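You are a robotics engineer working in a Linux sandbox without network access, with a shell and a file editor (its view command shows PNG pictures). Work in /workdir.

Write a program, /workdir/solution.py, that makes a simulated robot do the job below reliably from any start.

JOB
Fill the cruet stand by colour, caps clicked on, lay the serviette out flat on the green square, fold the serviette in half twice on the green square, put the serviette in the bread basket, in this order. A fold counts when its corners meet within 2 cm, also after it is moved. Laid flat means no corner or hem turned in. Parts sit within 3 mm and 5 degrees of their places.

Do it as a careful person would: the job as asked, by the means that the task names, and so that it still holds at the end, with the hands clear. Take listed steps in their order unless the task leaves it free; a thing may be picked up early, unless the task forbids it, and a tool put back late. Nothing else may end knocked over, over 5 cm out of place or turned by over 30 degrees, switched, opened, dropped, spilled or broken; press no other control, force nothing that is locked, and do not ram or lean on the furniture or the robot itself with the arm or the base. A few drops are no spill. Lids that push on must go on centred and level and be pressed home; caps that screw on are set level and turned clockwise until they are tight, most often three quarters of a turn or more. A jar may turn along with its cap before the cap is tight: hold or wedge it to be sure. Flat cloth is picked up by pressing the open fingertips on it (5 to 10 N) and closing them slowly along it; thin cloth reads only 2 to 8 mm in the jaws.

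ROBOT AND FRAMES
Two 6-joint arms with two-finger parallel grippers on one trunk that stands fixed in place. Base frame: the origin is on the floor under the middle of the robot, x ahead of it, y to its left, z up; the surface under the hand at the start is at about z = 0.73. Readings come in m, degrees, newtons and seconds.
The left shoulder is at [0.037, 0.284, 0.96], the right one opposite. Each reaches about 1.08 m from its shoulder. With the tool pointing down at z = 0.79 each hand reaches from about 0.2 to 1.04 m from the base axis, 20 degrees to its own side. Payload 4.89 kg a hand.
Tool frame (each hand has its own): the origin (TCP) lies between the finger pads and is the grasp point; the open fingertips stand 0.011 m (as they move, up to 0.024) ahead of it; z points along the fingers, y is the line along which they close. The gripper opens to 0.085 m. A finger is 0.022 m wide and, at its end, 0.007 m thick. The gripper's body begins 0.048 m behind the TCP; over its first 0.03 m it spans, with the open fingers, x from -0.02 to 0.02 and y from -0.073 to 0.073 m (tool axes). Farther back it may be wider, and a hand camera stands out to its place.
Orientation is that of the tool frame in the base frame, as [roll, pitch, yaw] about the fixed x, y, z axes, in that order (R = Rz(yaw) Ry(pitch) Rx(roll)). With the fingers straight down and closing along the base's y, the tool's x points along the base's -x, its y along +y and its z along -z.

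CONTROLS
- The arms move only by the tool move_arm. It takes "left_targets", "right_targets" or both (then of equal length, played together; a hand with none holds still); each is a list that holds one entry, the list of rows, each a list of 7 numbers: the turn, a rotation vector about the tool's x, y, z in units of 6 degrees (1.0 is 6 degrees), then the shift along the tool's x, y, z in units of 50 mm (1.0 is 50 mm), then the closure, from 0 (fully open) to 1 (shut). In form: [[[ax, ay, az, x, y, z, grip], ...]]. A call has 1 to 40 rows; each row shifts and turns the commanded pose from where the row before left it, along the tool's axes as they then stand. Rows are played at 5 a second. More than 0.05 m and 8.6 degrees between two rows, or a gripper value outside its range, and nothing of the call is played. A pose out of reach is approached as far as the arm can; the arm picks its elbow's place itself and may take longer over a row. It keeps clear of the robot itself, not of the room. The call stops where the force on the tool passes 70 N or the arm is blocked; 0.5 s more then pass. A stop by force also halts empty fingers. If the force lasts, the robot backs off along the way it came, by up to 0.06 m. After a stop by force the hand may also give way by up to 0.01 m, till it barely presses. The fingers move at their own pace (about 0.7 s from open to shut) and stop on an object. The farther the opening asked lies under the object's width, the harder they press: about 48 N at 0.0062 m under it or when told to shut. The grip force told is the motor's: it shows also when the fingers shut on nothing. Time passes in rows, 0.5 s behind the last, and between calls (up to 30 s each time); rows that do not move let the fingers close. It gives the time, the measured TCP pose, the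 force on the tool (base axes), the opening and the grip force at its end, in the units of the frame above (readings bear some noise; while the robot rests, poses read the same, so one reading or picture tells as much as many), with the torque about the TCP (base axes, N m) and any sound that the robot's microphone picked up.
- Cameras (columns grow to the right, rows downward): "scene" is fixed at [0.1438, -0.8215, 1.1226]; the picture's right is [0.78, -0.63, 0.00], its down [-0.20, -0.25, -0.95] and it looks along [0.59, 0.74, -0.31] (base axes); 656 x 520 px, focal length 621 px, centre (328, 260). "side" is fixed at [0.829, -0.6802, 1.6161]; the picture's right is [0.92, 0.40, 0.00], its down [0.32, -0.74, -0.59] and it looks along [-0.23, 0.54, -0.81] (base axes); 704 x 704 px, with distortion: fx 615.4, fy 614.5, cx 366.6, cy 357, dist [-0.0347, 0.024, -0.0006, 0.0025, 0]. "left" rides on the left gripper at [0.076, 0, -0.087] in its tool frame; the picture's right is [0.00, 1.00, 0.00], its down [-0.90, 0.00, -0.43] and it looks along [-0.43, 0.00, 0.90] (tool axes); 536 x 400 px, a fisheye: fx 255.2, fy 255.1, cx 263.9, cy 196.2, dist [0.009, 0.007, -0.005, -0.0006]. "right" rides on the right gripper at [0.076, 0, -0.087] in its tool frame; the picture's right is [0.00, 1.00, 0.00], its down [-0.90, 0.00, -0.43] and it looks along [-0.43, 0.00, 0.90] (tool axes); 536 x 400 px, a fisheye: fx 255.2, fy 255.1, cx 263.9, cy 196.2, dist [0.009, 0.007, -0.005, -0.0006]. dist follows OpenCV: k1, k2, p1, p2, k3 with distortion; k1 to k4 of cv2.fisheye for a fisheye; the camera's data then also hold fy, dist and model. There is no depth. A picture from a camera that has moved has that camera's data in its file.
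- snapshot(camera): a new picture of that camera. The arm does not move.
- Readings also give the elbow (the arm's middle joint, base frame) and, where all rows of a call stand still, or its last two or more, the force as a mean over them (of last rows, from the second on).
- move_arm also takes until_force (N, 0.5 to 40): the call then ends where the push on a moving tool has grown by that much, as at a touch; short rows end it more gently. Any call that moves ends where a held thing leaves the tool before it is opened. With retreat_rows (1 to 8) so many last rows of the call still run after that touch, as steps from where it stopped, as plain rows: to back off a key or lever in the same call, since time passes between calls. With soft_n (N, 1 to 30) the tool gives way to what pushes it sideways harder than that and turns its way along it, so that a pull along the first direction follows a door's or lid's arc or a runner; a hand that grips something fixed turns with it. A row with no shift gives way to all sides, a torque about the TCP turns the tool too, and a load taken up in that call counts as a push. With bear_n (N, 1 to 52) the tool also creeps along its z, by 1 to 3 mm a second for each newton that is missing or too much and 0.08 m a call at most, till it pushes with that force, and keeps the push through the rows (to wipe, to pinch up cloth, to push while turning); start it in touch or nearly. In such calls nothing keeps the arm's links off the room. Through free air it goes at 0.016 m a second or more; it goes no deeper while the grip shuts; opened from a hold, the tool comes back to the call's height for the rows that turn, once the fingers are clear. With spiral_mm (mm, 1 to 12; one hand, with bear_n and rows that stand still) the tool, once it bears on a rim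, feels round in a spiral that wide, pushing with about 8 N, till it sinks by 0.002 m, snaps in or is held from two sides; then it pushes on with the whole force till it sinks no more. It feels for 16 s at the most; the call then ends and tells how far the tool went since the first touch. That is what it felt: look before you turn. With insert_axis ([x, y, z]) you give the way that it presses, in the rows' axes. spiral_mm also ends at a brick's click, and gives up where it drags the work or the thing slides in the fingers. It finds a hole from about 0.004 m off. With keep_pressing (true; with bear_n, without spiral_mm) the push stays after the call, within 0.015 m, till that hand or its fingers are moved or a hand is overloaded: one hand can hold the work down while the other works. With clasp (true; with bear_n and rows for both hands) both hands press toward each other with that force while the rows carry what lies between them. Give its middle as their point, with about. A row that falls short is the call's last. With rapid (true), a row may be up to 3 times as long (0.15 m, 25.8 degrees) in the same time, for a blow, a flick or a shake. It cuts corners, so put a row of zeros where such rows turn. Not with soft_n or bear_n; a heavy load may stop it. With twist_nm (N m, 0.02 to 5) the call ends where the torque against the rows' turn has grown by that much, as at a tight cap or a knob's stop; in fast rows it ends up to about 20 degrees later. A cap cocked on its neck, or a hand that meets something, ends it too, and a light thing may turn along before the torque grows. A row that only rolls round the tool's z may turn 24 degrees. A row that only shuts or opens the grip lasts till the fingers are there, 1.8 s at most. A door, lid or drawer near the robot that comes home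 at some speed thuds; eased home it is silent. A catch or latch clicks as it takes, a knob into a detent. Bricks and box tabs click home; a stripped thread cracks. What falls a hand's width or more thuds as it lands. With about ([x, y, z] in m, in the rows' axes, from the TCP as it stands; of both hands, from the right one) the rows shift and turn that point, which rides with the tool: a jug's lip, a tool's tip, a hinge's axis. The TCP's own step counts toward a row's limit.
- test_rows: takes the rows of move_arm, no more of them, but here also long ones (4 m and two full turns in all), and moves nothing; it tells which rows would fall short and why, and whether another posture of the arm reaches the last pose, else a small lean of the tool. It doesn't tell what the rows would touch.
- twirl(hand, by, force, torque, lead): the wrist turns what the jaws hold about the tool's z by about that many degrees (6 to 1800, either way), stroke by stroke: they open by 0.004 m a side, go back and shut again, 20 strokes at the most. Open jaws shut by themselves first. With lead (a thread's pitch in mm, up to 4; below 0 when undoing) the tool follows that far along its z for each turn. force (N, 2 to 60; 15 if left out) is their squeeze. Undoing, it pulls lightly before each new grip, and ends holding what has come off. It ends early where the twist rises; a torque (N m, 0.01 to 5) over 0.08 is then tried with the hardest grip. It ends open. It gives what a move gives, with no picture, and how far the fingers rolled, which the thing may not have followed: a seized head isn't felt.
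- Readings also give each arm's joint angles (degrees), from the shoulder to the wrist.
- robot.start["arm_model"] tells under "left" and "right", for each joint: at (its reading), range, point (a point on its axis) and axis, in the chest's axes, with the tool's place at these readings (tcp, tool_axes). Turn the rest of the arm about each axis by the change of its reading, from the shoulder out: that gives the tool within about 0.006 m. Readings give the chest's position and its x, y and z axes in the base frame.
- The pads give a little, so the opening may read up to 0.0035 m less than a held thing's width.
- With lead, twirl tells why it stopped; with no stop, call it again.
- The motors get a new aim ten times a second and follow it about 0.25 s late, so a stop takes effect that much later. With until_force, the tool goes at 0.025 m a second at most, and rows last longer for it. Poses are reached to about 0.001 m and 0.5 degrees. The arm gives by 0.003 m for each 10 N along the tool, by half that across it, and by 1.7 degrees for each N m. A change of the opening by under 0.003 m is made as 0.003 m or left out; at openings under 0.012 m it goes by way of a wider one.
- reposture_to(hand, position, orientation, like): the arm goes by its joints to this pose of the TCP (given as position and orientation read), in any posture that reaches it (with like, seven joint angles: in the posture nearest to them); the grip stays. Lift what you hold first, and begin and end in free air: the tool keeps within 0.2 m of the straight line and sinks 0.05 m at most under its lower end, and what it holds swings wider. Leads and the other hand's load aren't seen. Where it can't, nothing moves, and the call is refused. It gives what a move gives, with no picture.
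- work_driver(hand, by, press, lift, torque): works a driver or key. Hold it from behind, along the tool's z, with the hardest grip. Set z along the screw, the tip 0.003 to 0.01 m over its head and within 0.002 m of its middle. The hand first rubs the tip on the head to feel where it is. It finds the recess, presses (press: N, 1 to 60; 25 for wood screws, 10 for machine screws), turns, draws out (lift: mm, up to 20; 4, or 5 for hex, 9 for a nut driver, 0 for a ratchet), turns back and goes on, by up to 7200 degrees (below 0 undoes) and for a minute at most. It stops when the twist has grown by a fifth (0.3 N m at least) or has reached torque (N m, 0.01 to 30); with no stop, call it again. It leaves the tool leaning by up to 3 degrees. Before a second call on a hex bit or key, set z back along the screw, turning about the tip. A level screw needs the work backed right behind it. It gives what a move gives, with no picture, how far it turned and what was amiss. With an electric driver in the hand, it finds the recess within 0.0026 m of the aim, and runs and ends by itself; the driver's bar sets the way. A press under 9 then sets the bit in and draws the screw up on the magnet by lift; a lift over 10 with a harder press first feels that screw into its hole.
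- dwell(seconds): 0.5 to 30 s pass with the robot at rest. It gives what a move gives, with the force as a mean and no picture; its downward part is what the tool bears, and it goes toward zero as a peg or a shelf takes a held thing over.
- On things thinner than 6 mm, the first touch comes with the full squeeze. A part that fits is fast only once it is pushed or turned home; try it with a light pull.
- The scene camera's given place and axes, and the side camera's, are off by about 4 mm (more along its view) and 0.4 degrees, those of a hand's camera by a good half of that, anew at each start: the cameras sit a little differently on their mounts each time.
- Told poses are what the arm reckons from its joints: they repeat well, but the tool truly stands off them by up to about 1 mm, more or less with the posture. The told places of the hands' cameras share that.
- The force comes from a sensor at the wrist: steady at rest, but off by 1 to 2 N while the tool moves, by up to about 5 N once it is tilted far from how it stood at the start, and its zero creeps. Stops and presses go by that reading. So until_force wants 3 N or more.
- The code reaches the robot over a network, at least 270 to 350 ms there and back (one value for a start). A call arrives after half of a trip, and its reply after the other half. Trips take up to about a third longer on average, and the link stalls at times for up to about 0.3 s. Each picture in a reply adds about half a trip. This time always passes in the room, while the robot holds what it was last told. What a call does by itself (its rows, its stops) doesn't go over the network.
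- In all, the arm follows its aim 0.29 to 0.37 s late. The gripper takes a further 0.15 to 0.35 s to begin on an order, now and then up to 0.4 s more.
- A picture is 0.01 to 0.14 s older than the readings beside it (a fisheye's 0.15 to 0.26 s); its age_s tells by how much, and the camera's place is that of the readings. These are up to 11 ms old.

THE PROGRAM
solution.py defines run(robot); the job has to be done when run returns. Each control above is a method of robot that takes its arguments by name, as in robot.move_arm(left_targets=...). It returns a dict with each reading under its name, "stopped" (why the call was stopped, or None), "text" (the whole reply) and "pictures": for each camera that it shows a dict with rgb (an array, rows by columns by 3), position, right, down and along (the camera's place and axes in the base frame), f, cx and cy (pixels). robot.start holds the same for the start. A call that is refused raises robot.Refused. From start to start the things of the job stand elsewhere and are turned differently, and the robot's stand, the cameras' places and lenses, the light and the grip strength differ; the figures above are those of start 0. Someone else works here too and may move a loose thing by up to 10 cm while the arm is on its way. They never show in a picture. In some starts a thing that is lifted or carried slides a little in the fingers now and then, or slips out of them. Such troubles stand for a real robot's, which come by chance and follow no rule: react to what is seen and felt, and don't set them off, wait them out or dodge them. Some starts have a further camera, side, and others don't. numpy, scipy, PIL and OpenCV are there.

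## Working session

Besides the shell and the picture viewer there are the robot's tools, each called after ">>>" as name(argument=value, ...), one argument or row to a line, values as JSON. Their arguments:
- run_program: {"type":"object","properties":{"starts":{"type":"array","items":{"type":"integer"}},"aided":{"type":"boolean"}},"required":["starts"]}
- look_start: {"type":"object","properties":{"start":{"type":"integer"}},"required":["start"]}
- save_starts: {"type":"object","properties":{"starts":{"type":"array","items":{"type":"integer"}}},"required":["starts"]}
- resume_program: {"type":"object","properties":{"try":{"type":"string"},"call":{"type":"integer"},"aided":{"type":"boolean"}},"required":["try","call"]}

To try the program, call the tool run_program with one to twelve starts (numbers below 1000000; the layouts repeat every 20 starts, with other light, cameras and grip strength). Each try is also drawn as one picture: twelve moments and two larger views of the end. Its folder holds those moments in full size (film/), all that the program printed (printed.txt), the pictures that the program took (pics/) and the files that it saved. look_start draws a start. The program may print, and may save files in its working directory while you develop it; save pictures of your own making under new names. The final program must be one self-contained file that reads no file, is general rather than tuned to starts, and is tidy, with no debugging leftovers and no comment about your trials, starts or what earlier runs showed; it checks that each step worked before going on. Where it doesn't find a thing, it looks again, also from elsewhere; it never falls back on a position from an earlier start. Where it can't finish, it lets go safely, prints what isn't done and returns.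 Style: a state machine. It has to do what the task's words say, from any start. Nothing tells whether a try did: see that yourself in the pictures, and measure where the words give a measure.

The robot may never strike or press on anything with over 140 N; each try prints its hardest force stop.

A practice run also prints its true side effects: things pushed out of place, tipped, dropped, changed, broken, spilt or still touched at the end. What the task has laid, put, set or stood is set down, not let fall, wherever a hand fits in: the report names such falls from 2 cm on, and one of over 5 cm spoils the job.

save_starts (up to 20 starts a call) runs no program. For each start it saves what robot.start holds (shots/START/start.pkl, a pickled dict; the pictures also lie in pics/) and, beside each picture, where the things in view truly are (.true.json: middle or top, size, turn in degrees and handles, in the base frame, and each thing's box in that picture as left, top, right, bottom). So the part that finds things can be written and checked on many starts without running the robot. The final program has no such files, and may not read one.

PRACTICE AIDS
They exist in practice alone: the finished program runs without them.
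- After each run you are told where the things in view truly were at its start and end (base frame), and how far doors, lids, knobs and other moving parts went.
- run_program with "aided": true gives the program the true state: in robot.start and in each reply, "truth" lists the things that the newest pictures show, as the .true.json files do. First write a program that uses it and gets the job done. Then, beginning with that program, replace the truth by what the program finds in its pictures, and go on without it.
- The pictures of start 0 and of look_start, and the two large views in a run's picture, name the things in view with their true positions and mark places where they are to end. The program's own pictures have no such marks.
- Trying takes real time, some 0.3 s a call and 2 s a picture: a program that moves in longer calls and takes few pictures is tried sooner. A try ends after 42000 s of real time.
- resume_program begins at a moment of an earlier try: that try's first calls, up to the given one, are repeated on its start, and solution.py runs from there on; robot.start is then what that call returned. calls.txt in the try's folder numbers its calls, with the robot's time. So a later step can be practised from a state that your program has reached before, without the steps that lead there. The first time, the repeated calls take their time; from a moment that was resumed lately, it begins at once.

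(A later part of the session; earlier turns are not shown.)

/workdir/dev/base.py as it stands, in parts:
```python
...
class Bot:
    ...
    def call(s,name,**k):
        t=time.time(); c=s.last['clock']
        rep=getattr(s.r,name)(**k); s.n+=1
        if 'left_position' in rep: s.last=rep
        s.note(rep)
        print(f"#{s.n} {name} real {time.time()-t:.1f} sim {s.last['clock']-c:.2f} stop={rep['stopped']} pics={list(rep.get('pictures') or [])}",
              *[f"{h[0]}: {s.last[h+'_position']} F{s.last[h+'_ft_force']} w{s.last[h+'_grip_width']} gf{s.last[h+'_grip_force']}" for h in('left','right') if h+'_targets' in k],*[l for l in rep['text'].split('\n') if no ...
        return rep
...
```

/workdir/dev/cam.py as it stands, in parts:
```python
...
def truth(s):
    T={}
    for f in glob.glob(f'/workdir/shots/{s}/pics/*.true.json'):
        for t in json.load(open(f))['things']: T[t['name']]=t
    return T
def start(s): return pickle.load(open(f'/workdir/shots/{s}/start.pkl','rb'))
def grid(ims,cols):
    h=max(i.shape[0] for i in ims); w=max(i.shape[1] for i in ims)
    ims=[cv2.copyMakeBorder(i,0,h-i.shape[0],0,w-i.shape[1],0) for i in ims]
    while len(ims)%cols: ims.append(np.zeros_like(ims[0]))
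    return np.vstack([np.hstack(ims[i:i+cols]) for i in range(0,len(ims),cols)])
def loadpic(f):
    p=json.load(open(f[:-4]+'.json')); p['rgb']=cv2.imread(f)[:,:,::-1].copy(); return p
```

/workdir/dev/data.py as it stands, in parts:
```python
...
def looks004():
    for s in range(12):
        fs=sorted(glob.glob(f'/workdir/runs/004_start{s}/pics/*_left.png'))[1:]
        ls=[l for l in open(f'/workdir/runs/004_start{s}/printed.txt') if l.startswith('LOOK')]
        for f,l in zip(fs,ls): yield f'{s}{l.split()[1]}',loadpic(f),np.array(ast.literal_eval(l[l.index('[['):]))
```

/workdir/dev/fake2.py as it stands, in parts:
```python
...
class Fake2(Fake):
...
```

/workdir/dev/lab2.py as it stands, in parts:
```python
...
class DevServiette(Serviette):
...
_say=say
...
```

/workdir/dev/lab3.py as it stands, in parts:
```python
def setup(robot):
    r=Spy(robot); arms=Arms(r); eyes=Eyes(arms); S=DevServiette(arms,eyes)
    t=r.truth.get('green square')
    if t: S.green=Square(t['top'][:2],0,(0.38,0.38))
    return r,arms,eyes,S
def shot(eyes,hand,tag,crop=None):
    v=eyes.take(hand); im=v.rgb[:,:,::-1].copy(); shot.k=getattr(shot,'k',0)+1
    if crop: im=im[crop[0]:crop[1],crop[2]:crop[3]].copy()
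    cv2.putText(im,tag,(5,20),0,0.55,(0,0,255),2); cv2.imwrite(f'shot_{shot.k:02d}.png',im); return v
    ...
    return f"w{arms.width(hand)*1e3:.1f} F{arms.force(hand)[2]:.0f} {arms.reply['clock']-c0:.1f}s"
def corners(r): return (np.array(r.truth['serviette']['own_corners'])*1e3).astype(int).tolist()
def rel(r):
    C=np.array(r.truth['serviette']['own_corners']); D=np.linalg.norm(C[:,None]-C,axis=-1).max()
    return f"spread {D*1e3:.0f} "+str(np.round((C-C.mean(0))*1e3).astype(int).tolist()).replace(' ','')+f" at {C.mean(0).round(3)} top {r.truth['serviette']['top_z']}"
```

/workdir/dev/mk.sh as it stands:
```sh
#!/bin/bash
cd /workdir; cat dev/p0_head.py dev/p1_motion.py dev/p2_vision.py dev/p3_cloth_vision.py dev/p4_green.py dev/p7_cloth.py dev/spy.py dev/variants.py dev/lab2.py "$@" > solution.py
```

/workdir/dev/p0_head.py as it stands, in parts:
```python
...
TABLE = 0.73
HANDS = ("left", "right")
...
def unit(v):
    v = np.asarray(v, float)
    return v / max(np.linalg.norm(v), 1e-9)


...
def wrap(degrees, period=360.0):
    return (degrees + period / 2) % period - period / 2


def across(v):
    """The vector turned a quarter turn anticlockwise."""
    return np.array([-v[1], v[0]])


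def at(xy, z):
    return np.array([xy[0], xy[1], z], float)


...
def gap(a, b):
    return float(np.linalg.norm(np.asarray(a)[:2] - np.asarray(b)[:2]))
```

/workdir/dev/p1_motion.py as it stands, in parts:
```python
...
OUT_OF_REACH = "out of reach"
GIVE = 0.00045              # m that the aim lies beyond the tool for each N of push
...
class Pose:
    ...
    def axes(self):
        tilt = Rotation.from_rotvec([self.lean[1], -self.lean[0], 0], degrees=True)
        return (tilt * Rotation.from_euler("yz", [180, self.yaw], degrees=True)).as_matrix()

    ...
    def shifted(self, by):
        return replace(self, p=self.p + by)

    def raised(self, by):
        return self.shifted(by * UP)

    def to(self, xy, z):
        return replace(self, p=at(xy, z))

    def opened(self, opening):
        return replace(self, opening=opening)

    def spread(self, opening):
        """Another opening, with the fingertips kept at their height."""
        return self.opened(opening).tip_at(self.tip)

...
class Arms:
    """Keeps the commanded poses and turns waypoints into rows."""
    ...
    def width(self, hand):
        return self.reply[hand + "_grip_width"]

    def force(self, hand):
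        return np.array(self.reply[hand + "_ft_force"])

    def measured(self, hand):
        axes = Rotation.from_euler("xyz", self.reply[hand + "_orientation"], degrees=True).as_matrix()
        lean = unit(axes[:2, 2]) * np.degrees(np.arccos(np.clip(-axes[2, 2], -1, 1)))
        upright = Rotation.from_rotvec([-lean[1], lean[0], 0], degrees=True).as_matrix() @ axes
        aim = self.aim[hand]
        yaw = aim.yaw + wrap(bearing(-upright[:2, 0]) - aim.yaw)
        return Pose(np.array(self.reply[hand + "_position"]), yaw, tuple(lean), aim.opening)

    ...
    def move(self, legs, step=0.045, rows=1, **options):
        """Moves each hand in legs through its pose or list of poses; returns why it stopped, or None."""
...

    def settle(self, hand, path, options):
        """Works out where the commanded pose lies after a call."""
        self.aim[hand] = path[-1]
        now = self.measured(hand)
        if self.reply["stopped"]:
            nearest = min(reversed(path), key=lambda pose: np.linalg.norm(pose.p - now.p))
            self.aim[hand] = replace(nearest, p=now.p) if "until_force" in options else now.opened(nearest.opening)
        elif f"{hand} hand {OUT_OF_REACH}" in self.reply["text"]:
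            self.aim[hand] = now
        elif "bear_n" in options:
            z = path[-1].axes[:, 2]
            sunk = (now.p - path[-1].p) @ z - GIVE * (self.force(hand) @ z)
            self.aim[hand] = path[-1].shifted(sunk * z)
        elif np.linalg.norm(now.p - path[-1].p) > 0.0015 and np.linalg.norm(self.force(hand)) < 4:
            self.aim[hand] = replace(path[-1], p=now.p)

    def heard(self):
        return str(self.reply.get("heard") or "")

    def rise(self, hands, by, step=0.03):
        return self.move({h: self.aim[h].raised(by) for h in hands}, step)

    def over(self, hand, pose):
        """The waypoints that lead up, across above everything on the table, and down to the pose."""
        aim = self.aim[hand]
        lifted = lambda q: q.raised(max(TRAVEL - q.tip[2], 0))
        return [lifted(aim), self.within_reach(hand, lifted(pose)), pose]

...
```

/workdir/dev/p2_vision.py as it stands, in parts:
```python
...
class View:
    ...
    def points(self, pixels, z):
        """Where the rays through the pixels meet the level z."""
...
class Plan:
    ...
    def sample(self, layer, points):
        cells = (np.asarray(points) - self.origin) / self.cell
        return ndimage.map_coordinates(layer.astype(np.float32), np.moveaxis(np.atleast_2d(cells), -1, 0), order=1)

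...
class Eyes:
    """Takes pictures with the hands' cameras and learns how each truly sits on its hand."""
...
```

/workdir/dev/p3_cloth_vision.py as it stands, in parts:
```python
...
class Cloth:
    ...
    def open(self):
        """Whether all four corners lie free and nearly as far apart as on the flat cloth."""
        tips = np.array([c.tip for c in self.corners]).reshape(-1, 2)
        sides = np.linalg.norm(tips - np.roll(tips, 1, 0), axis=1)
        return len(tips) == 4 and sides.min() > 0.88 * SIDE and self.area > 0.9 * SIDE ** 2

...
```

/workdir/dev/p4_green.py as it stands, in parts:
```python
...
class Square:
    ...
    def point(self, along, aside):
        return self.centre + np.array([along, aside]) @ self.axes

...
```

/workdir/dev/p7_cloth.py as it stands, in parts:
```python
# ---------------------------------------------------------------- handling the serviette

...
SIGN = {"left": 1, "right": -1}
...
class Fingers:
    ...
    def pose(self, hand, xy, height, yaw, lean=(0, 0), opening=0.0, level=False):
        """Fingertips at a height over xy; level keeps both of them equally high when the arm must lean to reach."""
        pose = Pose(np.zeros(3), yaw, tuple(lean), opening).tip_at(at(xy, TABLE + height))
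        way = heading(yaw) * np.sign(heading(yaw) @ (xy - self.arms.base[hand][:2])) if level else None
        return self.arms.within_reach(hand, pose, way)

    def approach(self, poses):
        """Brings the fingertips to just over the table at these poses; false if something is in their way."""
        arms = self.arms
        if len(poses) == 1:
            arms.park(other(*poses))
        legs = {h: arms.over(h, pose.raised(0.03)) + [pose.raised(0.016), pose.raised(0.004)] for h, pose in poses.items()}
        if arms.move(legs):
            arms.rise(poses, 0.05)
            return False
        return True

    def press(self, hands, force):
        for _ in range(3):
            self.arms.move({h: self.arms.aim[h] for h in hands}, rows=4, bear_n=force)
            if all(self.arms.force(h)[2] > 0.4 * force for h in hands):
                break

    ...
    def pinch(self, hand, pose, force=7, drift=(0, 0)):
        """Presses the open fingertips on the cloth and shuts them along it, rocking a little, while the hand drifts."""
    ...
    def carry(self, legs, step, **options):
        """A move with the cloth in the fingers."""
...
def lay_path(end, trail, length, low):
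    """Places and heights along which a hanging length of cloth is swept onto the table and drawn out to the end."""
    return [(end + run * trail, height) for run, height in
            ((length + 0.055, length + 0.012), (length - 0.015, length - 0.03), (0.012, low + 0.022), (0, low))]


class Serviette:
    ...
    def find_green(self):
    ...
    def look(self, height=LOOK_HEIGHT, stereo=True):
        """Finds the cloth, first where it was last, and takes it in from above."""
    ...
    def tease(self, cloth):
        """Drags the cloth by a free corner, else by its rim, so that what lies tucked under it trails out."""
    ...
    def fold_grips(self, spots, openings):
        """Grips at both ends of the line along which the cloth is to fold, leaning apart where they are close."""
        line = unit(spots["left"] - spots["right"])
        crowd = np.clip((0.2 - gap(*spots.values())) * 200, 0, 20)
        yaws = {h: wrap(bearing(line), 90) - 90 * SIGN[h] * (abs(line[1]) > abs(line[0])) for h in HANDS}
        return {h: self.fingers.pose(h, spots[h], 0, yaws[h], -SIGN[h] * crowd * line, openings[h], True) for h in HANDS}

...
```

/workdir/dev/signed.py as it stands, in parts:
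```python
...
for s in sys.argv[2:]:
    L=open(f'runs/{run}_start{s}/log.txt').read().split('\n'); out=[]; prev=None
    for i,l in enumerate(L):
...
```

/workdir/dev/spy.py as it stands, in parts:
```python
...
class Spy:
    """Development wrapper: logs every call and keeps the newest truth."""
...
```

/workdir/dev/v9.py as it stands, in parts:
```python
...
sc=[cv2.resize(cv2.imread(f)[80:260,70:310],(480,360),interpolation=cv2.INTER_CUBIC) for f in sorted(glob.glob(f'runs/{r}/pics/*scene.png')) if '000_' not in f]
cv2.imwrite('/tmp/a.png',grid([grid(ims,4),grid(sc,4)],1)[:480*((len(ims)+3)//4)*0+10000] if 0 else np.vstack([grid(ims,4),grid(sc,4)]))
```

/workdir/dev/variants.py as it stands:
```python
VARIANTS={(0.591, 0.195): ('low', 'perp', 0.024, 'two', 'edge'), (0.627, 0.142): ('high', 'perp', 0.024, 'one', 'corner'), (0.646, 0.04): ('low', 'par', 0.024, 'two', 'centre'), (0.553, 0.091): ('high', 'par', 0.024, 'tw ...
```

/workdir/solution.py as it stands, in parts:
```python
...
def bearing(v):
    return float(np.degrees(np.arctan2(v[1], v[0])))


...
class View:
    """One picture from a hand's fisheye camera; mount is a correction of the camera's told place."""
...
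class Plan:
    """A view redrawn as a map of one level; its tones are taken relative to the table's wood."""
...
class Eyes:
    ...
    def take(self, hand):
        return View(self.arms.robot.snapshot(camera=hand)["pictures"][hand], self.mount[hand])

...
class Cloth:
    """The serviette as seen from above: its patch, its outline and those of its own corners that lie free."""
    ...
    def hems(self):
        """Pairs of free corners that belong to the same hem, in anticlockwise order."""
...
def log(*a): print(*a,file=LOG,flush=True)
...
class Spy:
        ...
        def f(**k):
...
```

```bash
cd /workdir/dev; python3 - <<'E'
import re
s=open('p1_motion.py').read()
old=s[s.index('    def settle(self'):s.index('    def heard(self')]
new='''    def settle(self, hand, path, options):
        """Works out where the commanded pose lies after a call."""
        aim = self.aim[hand] = path[-1]
        now = self.measured(hand)
        if self.reply["stopped"]:
            nearest = min(reversed(path), key=lambda pose: np.linalg.norm(pose.p - now.p))
            self.aim[hand] = now.opened(nearest.opening)
        elif f"{hand} hand {OUT_OF_REACH}" in self.reply["text"]:
            self.aim[hand] = now
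        elif "bear_n" in options:
            z = aim.axes[:, 2]
            self.aim[hand] = aim.shifted(((now.p - aim.p) @ z - GIVE * (self.force(hand) @ z)) * z)
        elif np.linalg.norm(self.force(hand)) < 3:
            askew = np.hypot(now.yaw - aim.yaw, gap(now.lean, aim.lean)) > 0.5
            self.aim[hand] = now if askew else replace(aim, p=now.p)

'''
s=s.replace(old,new)
open('p1_motion.py','w').write(s)
s=open('p7_cloth.py').read()
old=s[s.index('        legs = {h: arms.over(h, pose.raised(0.03))'):s.index('            arms.rise(poses, 0.05)')]
new='''        if (arms.move({h: arms.over(h, pose.raised(0.04)) + [pose.raised(0.03)] for h, pose in poses.items()})
                or arms.move({h: [pose.raised(0.012), pose.raised(0.004)] for h, pose in poses.items()})):
'''
s=s.replace(old,new)
open('p7_cloth.py','w').write(s)
E
cat > e8.py <<'E'
def layers(r,order):
    C=np.array(r.truth['serviette']['own_corners'])*1e3
    return ' '.join(str(np.round(C[k]-[0,0,730]).astype(int).tolist()).replace(' ','') for k in order)+f" top {r.truth['serviette']['top_z']}"
def run(robot):
    r,arms,eyes,S=setup(robot); F=S.fingers
    C=np.array(r.truth['serviette']['own_corners']); o=np.argsort(C[:,0]); near=sorted(o[:2],key=lambda k:C[k,2]); far=sorted(o[2:],key=lambda k:C[k,2])
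    order=[far[1],far[0],near[0],near[1]]
    def ph(t,pic=True):
        if pic: shot(eyes,'left',t)
        _say(t,layers(r,order),[arms.width(h) for h in HANDS],[round(arms.force(h)[2]) for h in HANDS])
    ph('start',False)
    c=C[:,:2].mean(0); a=unit(C[far,:2].mean(0)-C[near,:2].mean(0)); b=across(a)
    spots={'left':c-0.026*b,'right':c-0.124*b}
    grips=S.fold_grips(spots,{'left':0.056,'right':0.044}); F.approach(grips)
    F.pinch('left',grips['left'],12); ph('L',False); F.pinch('right',grips['right'],8); ph('R')
    length=0.12; line=spots['left']-spots['right']; crowd=20; end=c-0.074*b-0.08*a
    F.carry({h:[arms.aim[h].raised(0.02),arms.aim[h].raised(0.155)] for h in HANDS},0.022); ph('hang')
    for k,(xy,height) in enumerate(lay_path(end,a,length,0.012)):
        F.carry({h:F.pose(h,xy+SIGN[h]*line/2,height,grips[h].yaw,-SIGN[h]*crowd*b) for h in HANDS},0.022); ph(f'wp{k}',k>0)
    arms.move({h: arms.aim[h].spread(0.02) for h in HANDS}); ph('open')
    arms.move({h: [arms.aim[h].shifted(at(-0.01*a, 0.015)), arms.aim[h].shifted(at(-0.015*a, 0.06))] for h in HANDS}, 0.015); ph('left')
E
cd ..; dev/mk.sh dev/lab3.py dev/e8.py
```

```text
(no output)
```

>>> resume_program(
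  try="009_start10",
  call=84,
  aided=true,
)

```text
start 10: the program ran to its end; ended at 287 s after 20 calls; force stops 0; side effects: none; picture: runs/015_start10/film.png
truly, at the start (base frame, m): cruet stand middle [0.702, -0.417, 0.742], turned -90.0 degrees; oil cruet middle [0.612, -0.517, 0.78], turned 85.0 degrees; vinegar cruet middle [0.557, -0.21, 0.78], turned -101.0 degrees; salt cruet middle [0.605, -0.306, 0.757], turned -139.0 degrees; pepper cruet middle [0.634, -0.41, 0.757], turned -93.0 degrees; oil cap middle [0.575, -0.392, 0.739], turned 124.0 degrees; vinegar cap middle [0.567, -0.454, 0.739], turned -59.0 degrees; salt cap middle [0.493, -0.504, 0.739], turned -33.0 degrees; pepper cap middle [0.518, -0.327, 0.739], turned -32.0 degrees; serviette middle [0.666, -0.072, 0.746], its own corners [[0.638, 0.02, 0.731], [0.585, -0.064, 0.733], [0.69, -0.204, 0.731], [0.784, -0.048, 0.731]], 35% lying open; green square top [0.7, 0.25, 0.73], turned -90.0 degrees; basket top [0.852, -0.431, 0.734], turned -90.0 degrees; bread basket middle [0.852, -0.431, 0.75], turned -90.0 degrees
truly, at the end (base frame, m): cruet stand middle [0.702, -0.417, 0.742], turned -90.0 degrees; oil cruet middle [0.612, -0.517, 0.78], turned 85.0 degrees; vinegar cruet middle [0.557, -0.21, 0.78], turned -101.0 degrees; salt cruet middle [0.605, -0.306, 0.757], turned -139.0 degrees; pepper cruet middle [0.634, -0.41, 0.757], turned -93.0 degrees; oil cap middle [0.575, -0.392, 0.739], turned 124.0 degrees; vinegar cap middle [0.567, -0.454, 0.739], turned -59.0 degrees; salt cap middle [0.493, -0.504, 0.739], turned -33.0 degrees; pepper cap middle [0.518, -0.327, 0.739], turned -32.0 degrees; serviette middle [0.667, 0.172, 0.734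], its own corners [[0.731, 0.255, 0.731], [0.716, 0.252, 0.731], [0.728, 0.244, 0.731], [0.734, 0.246, 0.732]], 26% lying open; green square top [0.7, 0.25, 0.73], turned -90.0 degrees; basket top [0.852, -0.431, 0.734], turned -90.0 degrees
start [848,239,1] [844,232,1] [549,223,3] [552,234,4] top 0.746 [0.085, 0.0398] [1, 0]
L [811,264,1] [813,254,1] [583,248,3] [594,258,4] top 0.762 [0.0043, 0.0429] [11, 0]
R [814,255,1] [815,247,1] [582,241,3] [587,246,4] top 0.762 [0.0043, 0.0027] [10, 7]
hang [691,249,41] [688,242,34] [677,244,36] [674,250,44] top 0.912 [0.0027, 0.0027] [0, -1]
wp0 [782,252,24] [785,246,14] [781,249,15] [776,255,24] top 0.893 [0.0027, 0.0027] [0, 0]
wp1 [779,258,1] [783,247,1] [777,246,1] [762,253,1] top 0.85 [0.0027, 0.0027] [0, -1]
wp2 [735,253,1] [739,244,2] [733,243,1] [721,250,1] top 0.794 [0.0027, 0.0027] [0, 0]
wp3 [730,254,1] [734,246,3] [728,244,1] [716,251,1] top 0.773 [0.0027, 0.0027] [2, 2]
open [731,255,1] [734,246,2] [728,244,1] [716,252,1] top 0.771 [0.0195, 0.0195] [0, 0]
left [731,255,1] [734,246,2] [728,244,1] [716,252,1] top 0.756 [0.0195, 0.0195] [0, -1]
```

```bash
cd /workdir; cat > dev/replay.py <<'E'
"""Offline: rebuilds the looks of a run from its saved pictures."""
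import sys,re,ast,glob; sys.path.insert(0,'/workdir/dev'); sys.path.insert(0,'/workdir')
from cam import *
import solution as S
def arr(l): return np.array(ast.literal_eval(l[l.index('[['):l.index(']]')+2]))
def looks(run,s,stereo=True):
    d=f'/workdir/runs/{run}_start{s}'; L=open(d+'/log.txt').read().split('\n'); pics=[f for f in sorted(glob.glob(d+'/pics/*.png')) if not f.split('/')[-1].startswith('000')]
    g=[l for l in L if l.startswith('GREEN')][0]; mount=np.array(g[g.rindex('[')+1:g.rindex(']')].split(),float)
    k=0; recent=[]
    for i,l in enumerate(L):
        if ' snapshot ' in l: recent.append(pics[k]); k+=1
        if l.startswith('DO'): recent=[]
        if l.startswith('LOOK') and L[i+1].startswith('TRUE') and recent[-1].endswith('left.png'):
            C=arr(L[i+1]); views=[S.View(loadpic(f),mount) for f in recent[-2:]]; c=(C[:,:2].min(0)+C[:,:2].max(0))/2
            two=len(views)==2 and abs(views[1].eye[1]-views[0].eye[1]-0.14)<0.05 and abs(views[1].eye[0]-views[0].eye[0])<0.03 or len(views)==2 and abs(views[1].eye[2]-views[0].eye[2])>0.01 and 0
            cl=S.Cloth(S.Plan(views[0],c,0.32),S.Plan(views[1],c,0.32) if stereo else None) if two else S.Cloth(S.Plan(views[-1],c,0.32))
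            nxt=[x[3:] for x in L[i:] if x.startswith('DO')]
            yield int(l.split()[1]),l.split()[2],cl,C,float(L[i+1].split()[1]),(nxt[0] if nxt else '-')
E
cat > /tmp/t3.py <<'E'
import sys; sys.path.insert(0,'/workdir/dev')
from replay import *
for s in range(12,24):
    for k,tag,cl,C,op,nxt in looks('014',s):
        if nxt!='tease' and not(op>0.9 and not cl.open): continue
        W={}
        for w in cl.wedges:
            d=np.linalg.norm(C[:,:2]-w.tip,axis=1)
            if d.min()<0.016: W[int(d.argmin())]=w
        if op>0.9: print(s,k,op,'OPEN?',[(i,round(w.match,2),round(w.blunt*1e3),round(w.height*1e3)) for i,w in W.items()]); continue
        for i in W:
            for j in W:
                a,b=W[i],W[j]; way=S.unit(b.tip-a.tip)
                if (i-j)%2 and a.ahead@way>a.behind@way and i!=j and min(a.match,b.match)>0.55:
                    print(s,k,op,(i,j),'m%.2f %.2f'%(a.match,b.match),'h%.0f %.0f'%(a.height*1e3,b.height*1e3),'b%.0f %.0f'%(a.blunt*1e3,b.blunt*1e3),'al %.2f %.2f'%(a.ahead@way,-b.behind@way),'gap %.2f'%S.gap(a.tip,b.tip),np.round(np.r_[a.margins,b.margins]*1e3),'hem',any(x is a and y is b for x,y in cl.hems()),'dir %.0f'%S.bearing(way))
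E
python3 /tmp/t3.py | sed 's/np.float64//g'; grep -h until_force runs/014_*/log.txt | python3 -c "
import sys,re,numpy as np
for l in sys.stdin:
    p=[np.array(eval(re.search(h+r'\[([^]]*)\]',l).group(1))) for h in 'LR']; print(round(np.linalg.norm(p[0]-p[1]),3),'T' if 'touch' in l else '-',end='; ')"
```

```text
12 3 0.91 OPEN? [(1, (0.93), 3, 0), (2, (0.92), 6, 1), (3, (0.43), 7, 1), (0, (0.87), 3, 3)]
12 9 0.99 OPEN? [(0, (0.88), 2, 0), (1, (0.9), 2, 1), (2, (0.92), 6, 0)]
12 10 0.98 OPEN? [(1, (0.93), 1, -1), (2, (0.93), 4, -1), (0, (0.87), 3, 3)]
14 3 0.87 (3, 0) m0.93 0.83 h-2 6 b1 2 al 0.99 0.97 gap 0.29 [33. 24. 32. 24.] hem False dir 179
17 3 0.43 (2, 3) m0.90 0.62 h-1 0 b0 2 al 0.87 0.67 gap 0.27 [26. 26. 36. 20.] hem False dir 15
17 4 0.47 (2, 3) m0.91 0.68 h0 2 b3 4 al 0.87 0.78 gap 0.28 [26. 26. 36. 20.] hem False dir 21
17 5 0.51 (2, 3) m0.93 0.64 h0 0 b4 3 al 0.92 0.83 gap 0.29 [26. 26. 36. 20.] hem False dir 8
17 7 0.91 OPEN? [(2, (0.93), 2, -1), (3, (0.62), 4, 0), (1, (0.93), 4, 1)]
17 8 0.98 OPEN? [(2, (0.88), 0, 0), (3, (0.65), 4, 0), (0, (0.87), 2, 2), (1, (0.93), 1, 1)]
17 9 0.98 OPEN? [(2, (0.91), 0, 0), (3, (0.63), 4, -1), (0, (0.87), 2, 1), (1, (0.93), 2, -1)]
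17 10 0.97 OPEN? [(2, (0.85), 0, 4), (3, (0.65), 5, 0), (0, (0.83), 1, 2), (1, (0.92), 4, 0)]
20 7 0.68 (0, 1) m0.93 0.57 h0 0 b8 2 al 0.97 1.00 gap 0.30 [34. 33. 36. 36.] hem False dir -155
20 7 0.68 (1, 2) m0.57 0.90 h0 0 b2 3 al 1.00 0.99 gap 0.14 [36. 36. 24. 26.] hem False dir -96
20 8 0.68 (2, 3) m0.92 0.69 h2 6 b2 8 al 1.00 0.99 gap 0.29 [24. 24. 26. 20.] hem False dir 2
20 8 0.68 (3, 0) m0.69 0.93 h6 3 b8 9 al 0.96 1.00 gap 0.26 [26. 20. 36. 33.] hem False dir 92
20 10 0.98 OPEN? [(2, (0.93), 3, 4), (3, (0.88), 2, 3), (0, (0.92), 7, 1), (1, (0.92), 2, 0)]
21 6 0.98 OPEN? [(1, (0.9), 3, -1), (3, (0.89), 6, -3), (0, (0.91), 4, 1)]
23 1 0.37 (2, 3) m0.93 0.61 h-2 -2 b2 3 al 0.96 0.96 gap 0.21 [24. 24. 30. 26.] hem False dir 37
23 2 0.44 (2, 3) m0.94 0.60 h-2 1 b1 4 al 0.87 0.93 gap 0.25 [24. 24. 30. 26.] hem False dir 11
23 3 0.49 (2, 3) m0.93 0.92 h-3 1 b3 9 al 0.91 0.97 gap 0.28 [26. 26. 33. 26.] hem False dir -19
23 4 0.49 (2, 3) m0.92 0.93 h-2 2 b3 7 al 0.91 0.95 gap 0.27 [26. 24. 34. 26.] hem False dir 9
23 5 0.66 (2, 3) m0.94 0.91 h-1 2 b2 10 al 0.95 0.98 gap 0.28 [24. 24. 33. 26.] hem False dir 15
23 5 0.66 (3, 0) m0.91 0.77 h2 2 b10 4 al 1.00 1.00 gap 0.27 [33. 26. 30. 30.] hem False dir 115
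23 6 0.74 (2, 3) m0.93 0.92 h1 0 b3 7 al 0.98 0.98 gap 0.29 [24. 24. 34. 26.] hem False dir 40
23 6 0.74 (3, 0) m0.92 0.92 h0 0 b7 5 al 1.00 0.99 gap 0.28 [34. 26. 33. 32.] hem False dir 136
23 7 0.77 (2, 3) m0.87 0.93 h-2 -2 b5 9 al 0.98 1.00 gap 0.29 [24. 24. 34. 24.] hem False dir 67
23 7 0.77 (3, 0) m0.93 0.93 h-2 -2 b9 5 al 1.00 1.00 gap 0.29 [34. 24. 33. 33.] hem False dir 158
23 8 0.93 OPEN? [(1, (0.94), 4, 1), (2, (0.91), 4, -1), (3, (0.92), 9, -3), (0, (0.93), 6, -3)]
23 9 0.97 OPEN? [(1, (0.94), 3, 1), (2, (0.93), 3, 0), (3, (0.92), 8, -1), (0, (0.93), 1, 0)]
23 10 0.97 OPEN? [(1, (0.91), 3, 0), (2, (0.92), 3, -1), (3, (0.92), 9, -2), (0, (0.93), 1, -1)]
23 11 0.98 OPEN? [(1, (0.94), 1, 0), (2, (0.93), 2, -1), (3, (0.91), 9, -2), (0, (0.93), 3, -2)]
0.251 T; 0.256 T; 0.239 T; 0.235 T; 0.198 T; 0.19 T; 0.241 T; 0.224 T; 0.235 T; 0.234 T; 0.254 T; 0.235 T; 0.237 -; 0.11 -; 0.162 -; 0.201 T; 0.241 T; 0.245 T; 0.229 T; 0.235 T; 0.25 T; 
```

```bash
cd /workdir; grep -B1 -A2 until_force runs/014_*/log.txt | grep -A2 -B1 -P 'until_force.. 3\} +L' | cut -c10-330 | head -16; cat > /tmp/t4.py <<'E'
import sys; sys.path.insert(0,'/workdir/dev')
from replay import *
ims=[]
for s,ks,c in ((23,(3,5,8,11),3),(17,(3,7,8,10),3),(12,(3,9,10),3),(21,(6,7),2),(20,(10,),0),(20,(8,),3),(13,(6,),3)):
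    for k,tag,cl,C,op,nxt in looks('014',s,False):
        if k in ks:
            p=S.Plan(cl.plan.view,C[c,:2],0.05,cell=0.00033); im=np.clip(p.rgb,0,255).astype(np.uint8)[:,:,::-1].copy(); cv2.circle(im,(151,151),3,(255,0,0),-1)
            px=((cl.outline-p.origin)/p.cell)[:,::-1]; [cv2.circle(im,tuple(map(int,q)),1,(0,0,0),-1) for q in px[::2]]
            cv2.putText(im,f'{s} {k} z{C[c,2]}',(5,20),0,0.6,(0,0,255),2); ims.append(im)
cv2.imwrite('/tmp/a.png',grid(ims,4))
E
python3 /tmp/t4.py
```

```text
start20/log.txt-#57 t1112 c118.9 mv   L[0.7941, 0.4396, 1.0679] F[-0.4, -0.6, -0.9] w0.0019 R[0.8118, 0.2218, 1.0539] F[-1.0, -1.1, 1.3] w0.0019 right hand out of reach, approached as far as the arm can: row 1 (row 1: joint 3 at its end (1 is at the shoulder); short by 0.019 m and 4.0 degrees)
start20/log.txt:#58 t1149 c120.9 mv {'until_force': 3}  L[0.8127, 0.4542, 1.0728] F[-0.5, -0.6, -1.0] w0.0019 R[0.8245, 0.2182, 1.0601] F[-0.9, -0.8, 1.7] w0.0019 right hand out of reach, approached as far as the arm can: row 5 (row 5: joint 3 at its end (1 is at the shoulder); short by 0.006 m and 1.0 degrees)
start20/log.txt-#59 t1169 c122.1 mv   L[0.8338, 0.4627, 1.0626] F[0.1, -2.1, -1.4] w0.0019 R[0.8342, 0.2191, 1.0569] F[-0.9, -0.2, 2.3] w0.0019 right hand out of reach, approached as far as the arm can: row 1 (row 1: joint 3 at its end (1 is at the shoulder); short by 0.01 m and 2.0 degrees)
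start20/log.txt-#60 t1239 c125.7 mv   L[0.6559, 0.3803, 0.756] F[7.1, 3.4, 31.8] w0.0015 R[0.6067, 0.2368, 0.7573] F[0.6, -0.2, 0.8] w0.0019

start21/log.txt-#53 t1068 c107.8 mv  stopped in row 1 (left hand): the arm was blocked (arm near the other arm); the commanded pose is now the measured one L[0.8513, 0.0465, 0.7738] F[-0.8, 0.0, 0.2] w0.002 R[0.6583, 0.0445, 0.8052] F[0.3, -0.1, -0.4] w0.0024 left hand out of reach, approached as far as the arm can: row
start21/log.txt:#54 t1271 c116.8 mv {'until_force': 3}  L[0.7166, 0.1279, 0.8926] F[-0.4, -0.5, 0.0] w0.002 R[0.5898, 0.0299, 0.9135] F[-0.1, 0.1, -0.8] w0.0024 stops so far: 1
start21/log.txt:#55 t1489 c126.0 mv {'until_force': 3} stopped in row 40 (right hand): touch L[0.5798, 0.2091, 1.011] F[-1.2, -1.8, 0.0] w0.002 R[0.5214, 0.0169, 1.0193] F[0.4, 1.9, -0.4] w0.002 stops so far: 1
start21/log.txt-#56 t1605 c130.8 mv   L[0.7904, 0.2385, 0.7578] F[-1.2, -0.5, 3.1] w0.002 R[0.7902, 0.0378, 0.7579] F[-1.1, 0.1, 0.9] w0.0024 stops so far: 1
```

View /tmp/a.png

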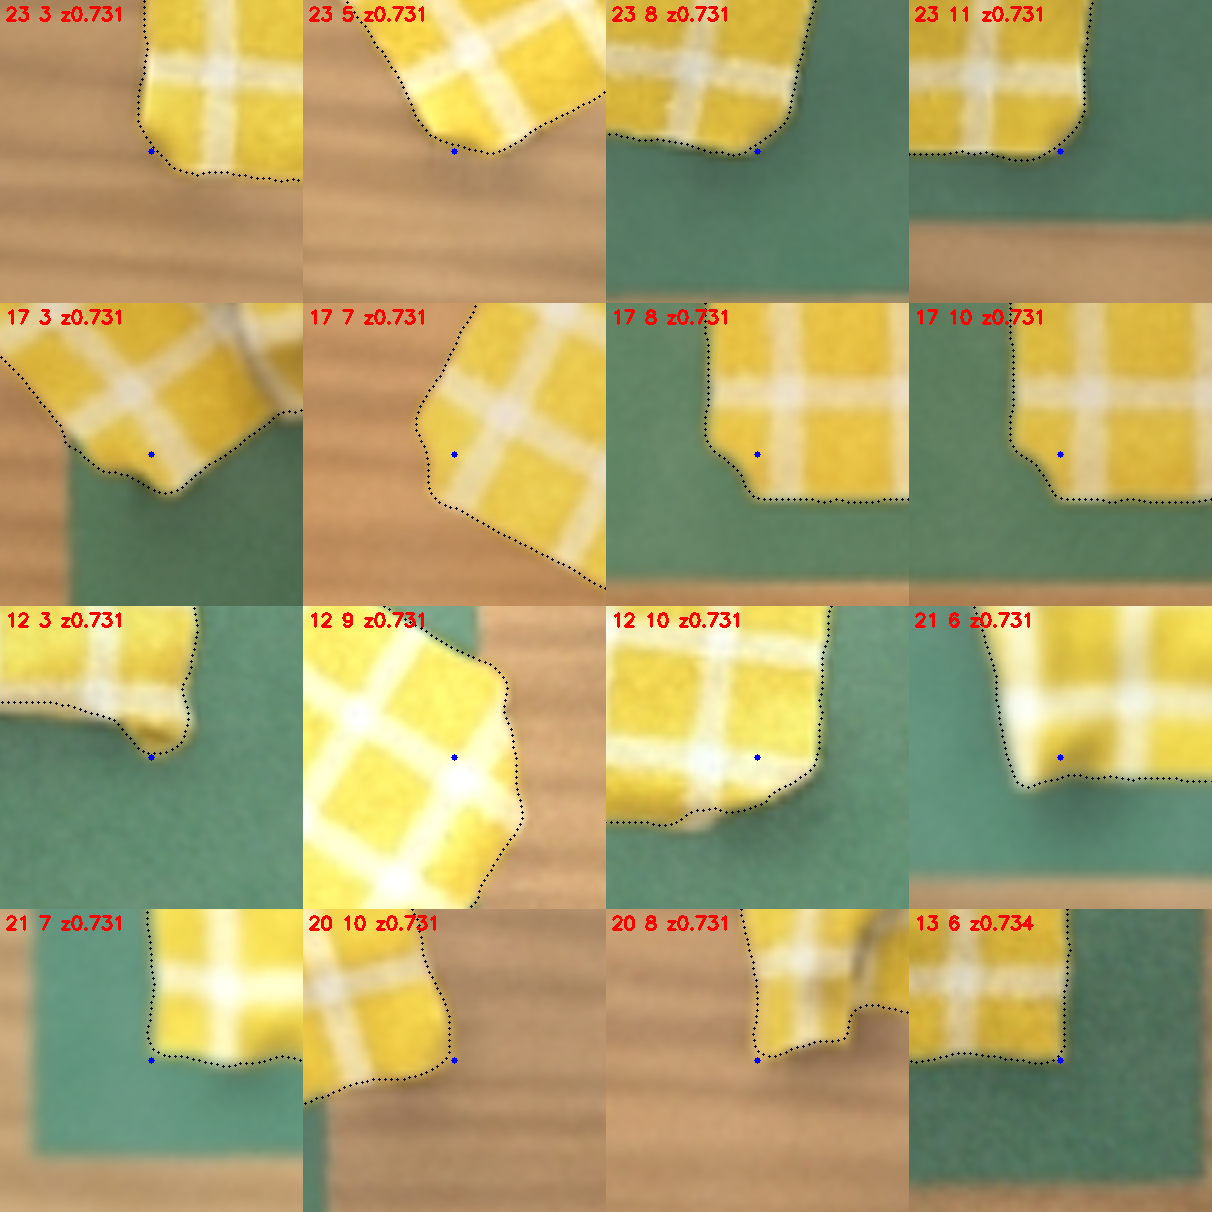

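```bash
cd /workdir/dev; cat > e9.py <<'E'
def run(robot):
    r=Spy(robot); arms=Arms(r); eyes=Eyes(arms); S=DevServiette(arms,eyes); F=S.fingers
    rng=np.random.default_rng(int(robot.start['pictures']['left']['rgb'].sum()))
    S.find_green(); log('GREEN',S.green.centre,S.green.turn,S.green.size,eyes.mount['left'].round(4))
    V3=lambda:np.array(r.truth['serviette']['own_corners'][3])
    n=[0]
    def state(tag):
        v=V3(); view=eyes.look('left',v[:2],0.24); v=V3(); cl=Cloth(Plan(view,v[:2],0.12))
        near=cl.points[np.linalg.norm(cl.points-v[:2],axis=1)<0.045]; u=unit(near.mean(0)-v[:2])
        d=np.linalg.norm(cl.outline-v[:2],axis=1).min()*(1 if cl.plan.sample(cl.mask,v[:2])[0]>0.5 else -1)
        p=Plan(view,v[:2],0.04,cell=0.0004); im=np.clip(p.rgb,0,255).astype(np.uint8)[:,:,::-1].copy(); cv2.circle(im,(100,100),3,(255,0,0),-1)
        cv2.putText(im,f'{tag} {d*1e3:.0f} z{(v[2]-TABLE)*1e3:.0f}',(3,18),0,0.55,(0,0,255),2); n[0]+=1; cv2.imwrite(f'look_9{n[0]:02d}.png',im)
        log('CORNER',tag,round(d*1e3,1),v,len(near)); return v[:2],u,d,len(near)
    def rub(start,way,run,force,lean=0.0,step=0.008,along=True,spin=0):
        yaw=wrap(bearing(way)+(90 if along else 0),180)
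        pose=F.pose('left',start,0,yaw,lean*way)
        if not F.approach({'left':pose}): return
        F.press(['left'],force); a=arms.aim['left']
        arms.move({'left':replace(a.shifted(at(way*run,0)),yaw=a.yaw+spin)},step,bear_n=force); arms.rise(['left'],0.04,0.02)
    for k in range(2): cl=S.look(stereo=False); S.tease(cl)
    v,u,d,m=state('first')
    ex=S.green.point(-0.23,0)[0]
    def out():
        rub(v+0.03*u,unit(unit(S.green.centre+[0.03,0]-v)*0.4-u),0.07,4,step=0.02)
    def edge():
        s=v+0.025*u; e=np.array([ex+0.011,np.clip(s[1]+0.05,S.green.centre[1]-0.05,1)]); pose=F.pose('left',s,0,90+wrap(bearing(u),360) if abs(bearing(u))<60 else -90+wrap(bearing(u)-0,360)*0+0)
        turn=-wrap(bearing(u)); pose=F.pose('left',s,0,wrap(bearing(u)+90,180)); 
        if abs(pose.yaw+turn)>140: pose=replace(pose,yaw=pose.yaw-180*np.sign(pose.yaw+turn))
        F.approach({'left':pose}); F.press(['left'],4); a=arms.aim['left']; b=replace(a.to(e+[0.08,0],a.p[2]),yaw=a.yaw+turn)
        arms.move({'left':[b,b.to(e,a.p[2])]},0.02,bear_n=4); log('EDGE',ex,V3()); shot(eyes,'left','edge')
        arms.move({'left':arms.aim['left'].shifted(np.array([0.07,0,0]))},0.008,bear_n=4); log('EDGE',V3()); arms.rise(['left'],0.04,0.02)
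    cures=dict(c1=lambda:rub(v+0.005*u,u,0.04,3),c2=lambda:rub(v-0.004*u,u,0.07,3),c3=lambda:rub(v+0.006*u,u,0.04,3,lean=25),c4=lambda:rub(v-0.006*u,u,0.04,3,lean=-25),
               c5=edge,c6=lambda:rub(v+0.002*u,unit(u+across(u)),0.05,3),c7=lambda:rub(v+0.011*u,u,0.04,2))
    names=list(rng.permutation(list(cures))); res=[]
    out(); v,u,d,m=state('out'); res.append(f'{d*1e3:.0f}')
    for name in names[:5]:
        cures[name](); v,u,d,m=state(name); res.append(f'{name}:{d*1e3:.0f}')
        if time.time()-r.t0>1300: break
        if name!='c5': out(); v,u,d,m=state('out'); res.append(f'/{d*1e3:.0f}')
    _say(*res)
E
cd ..; dev/mk.sh dev/lab3.py dev/e9.py; cat > /tmp/t5.py <<'E'
import sys; sys.path.insert(0,'/workdir/dev')
from fake2 import *
import os; os.chdir('/tmp/w')
f=Fake2(17)
for t in f.start['truth']:
    if t['name']=='serviette': t['own_corners'][3]=[*(f.G+[0.1,0.1]),0.731]
class F(Fake2): pass
f.cloth=(f.G,0,(0.24,0.24)); mv=f.move_arm
def m(**k):
    c=f.cloth; r=mv(**k); f.cloth=c; return r
f.move_arm=m
S.run(f)
E
python3 /tmp/t5.py 2>&1 | tail -5
```

```text
20 c6:20 /20 c5:20 c7:20 /20 c3:20 /20 c1:20 /20
```

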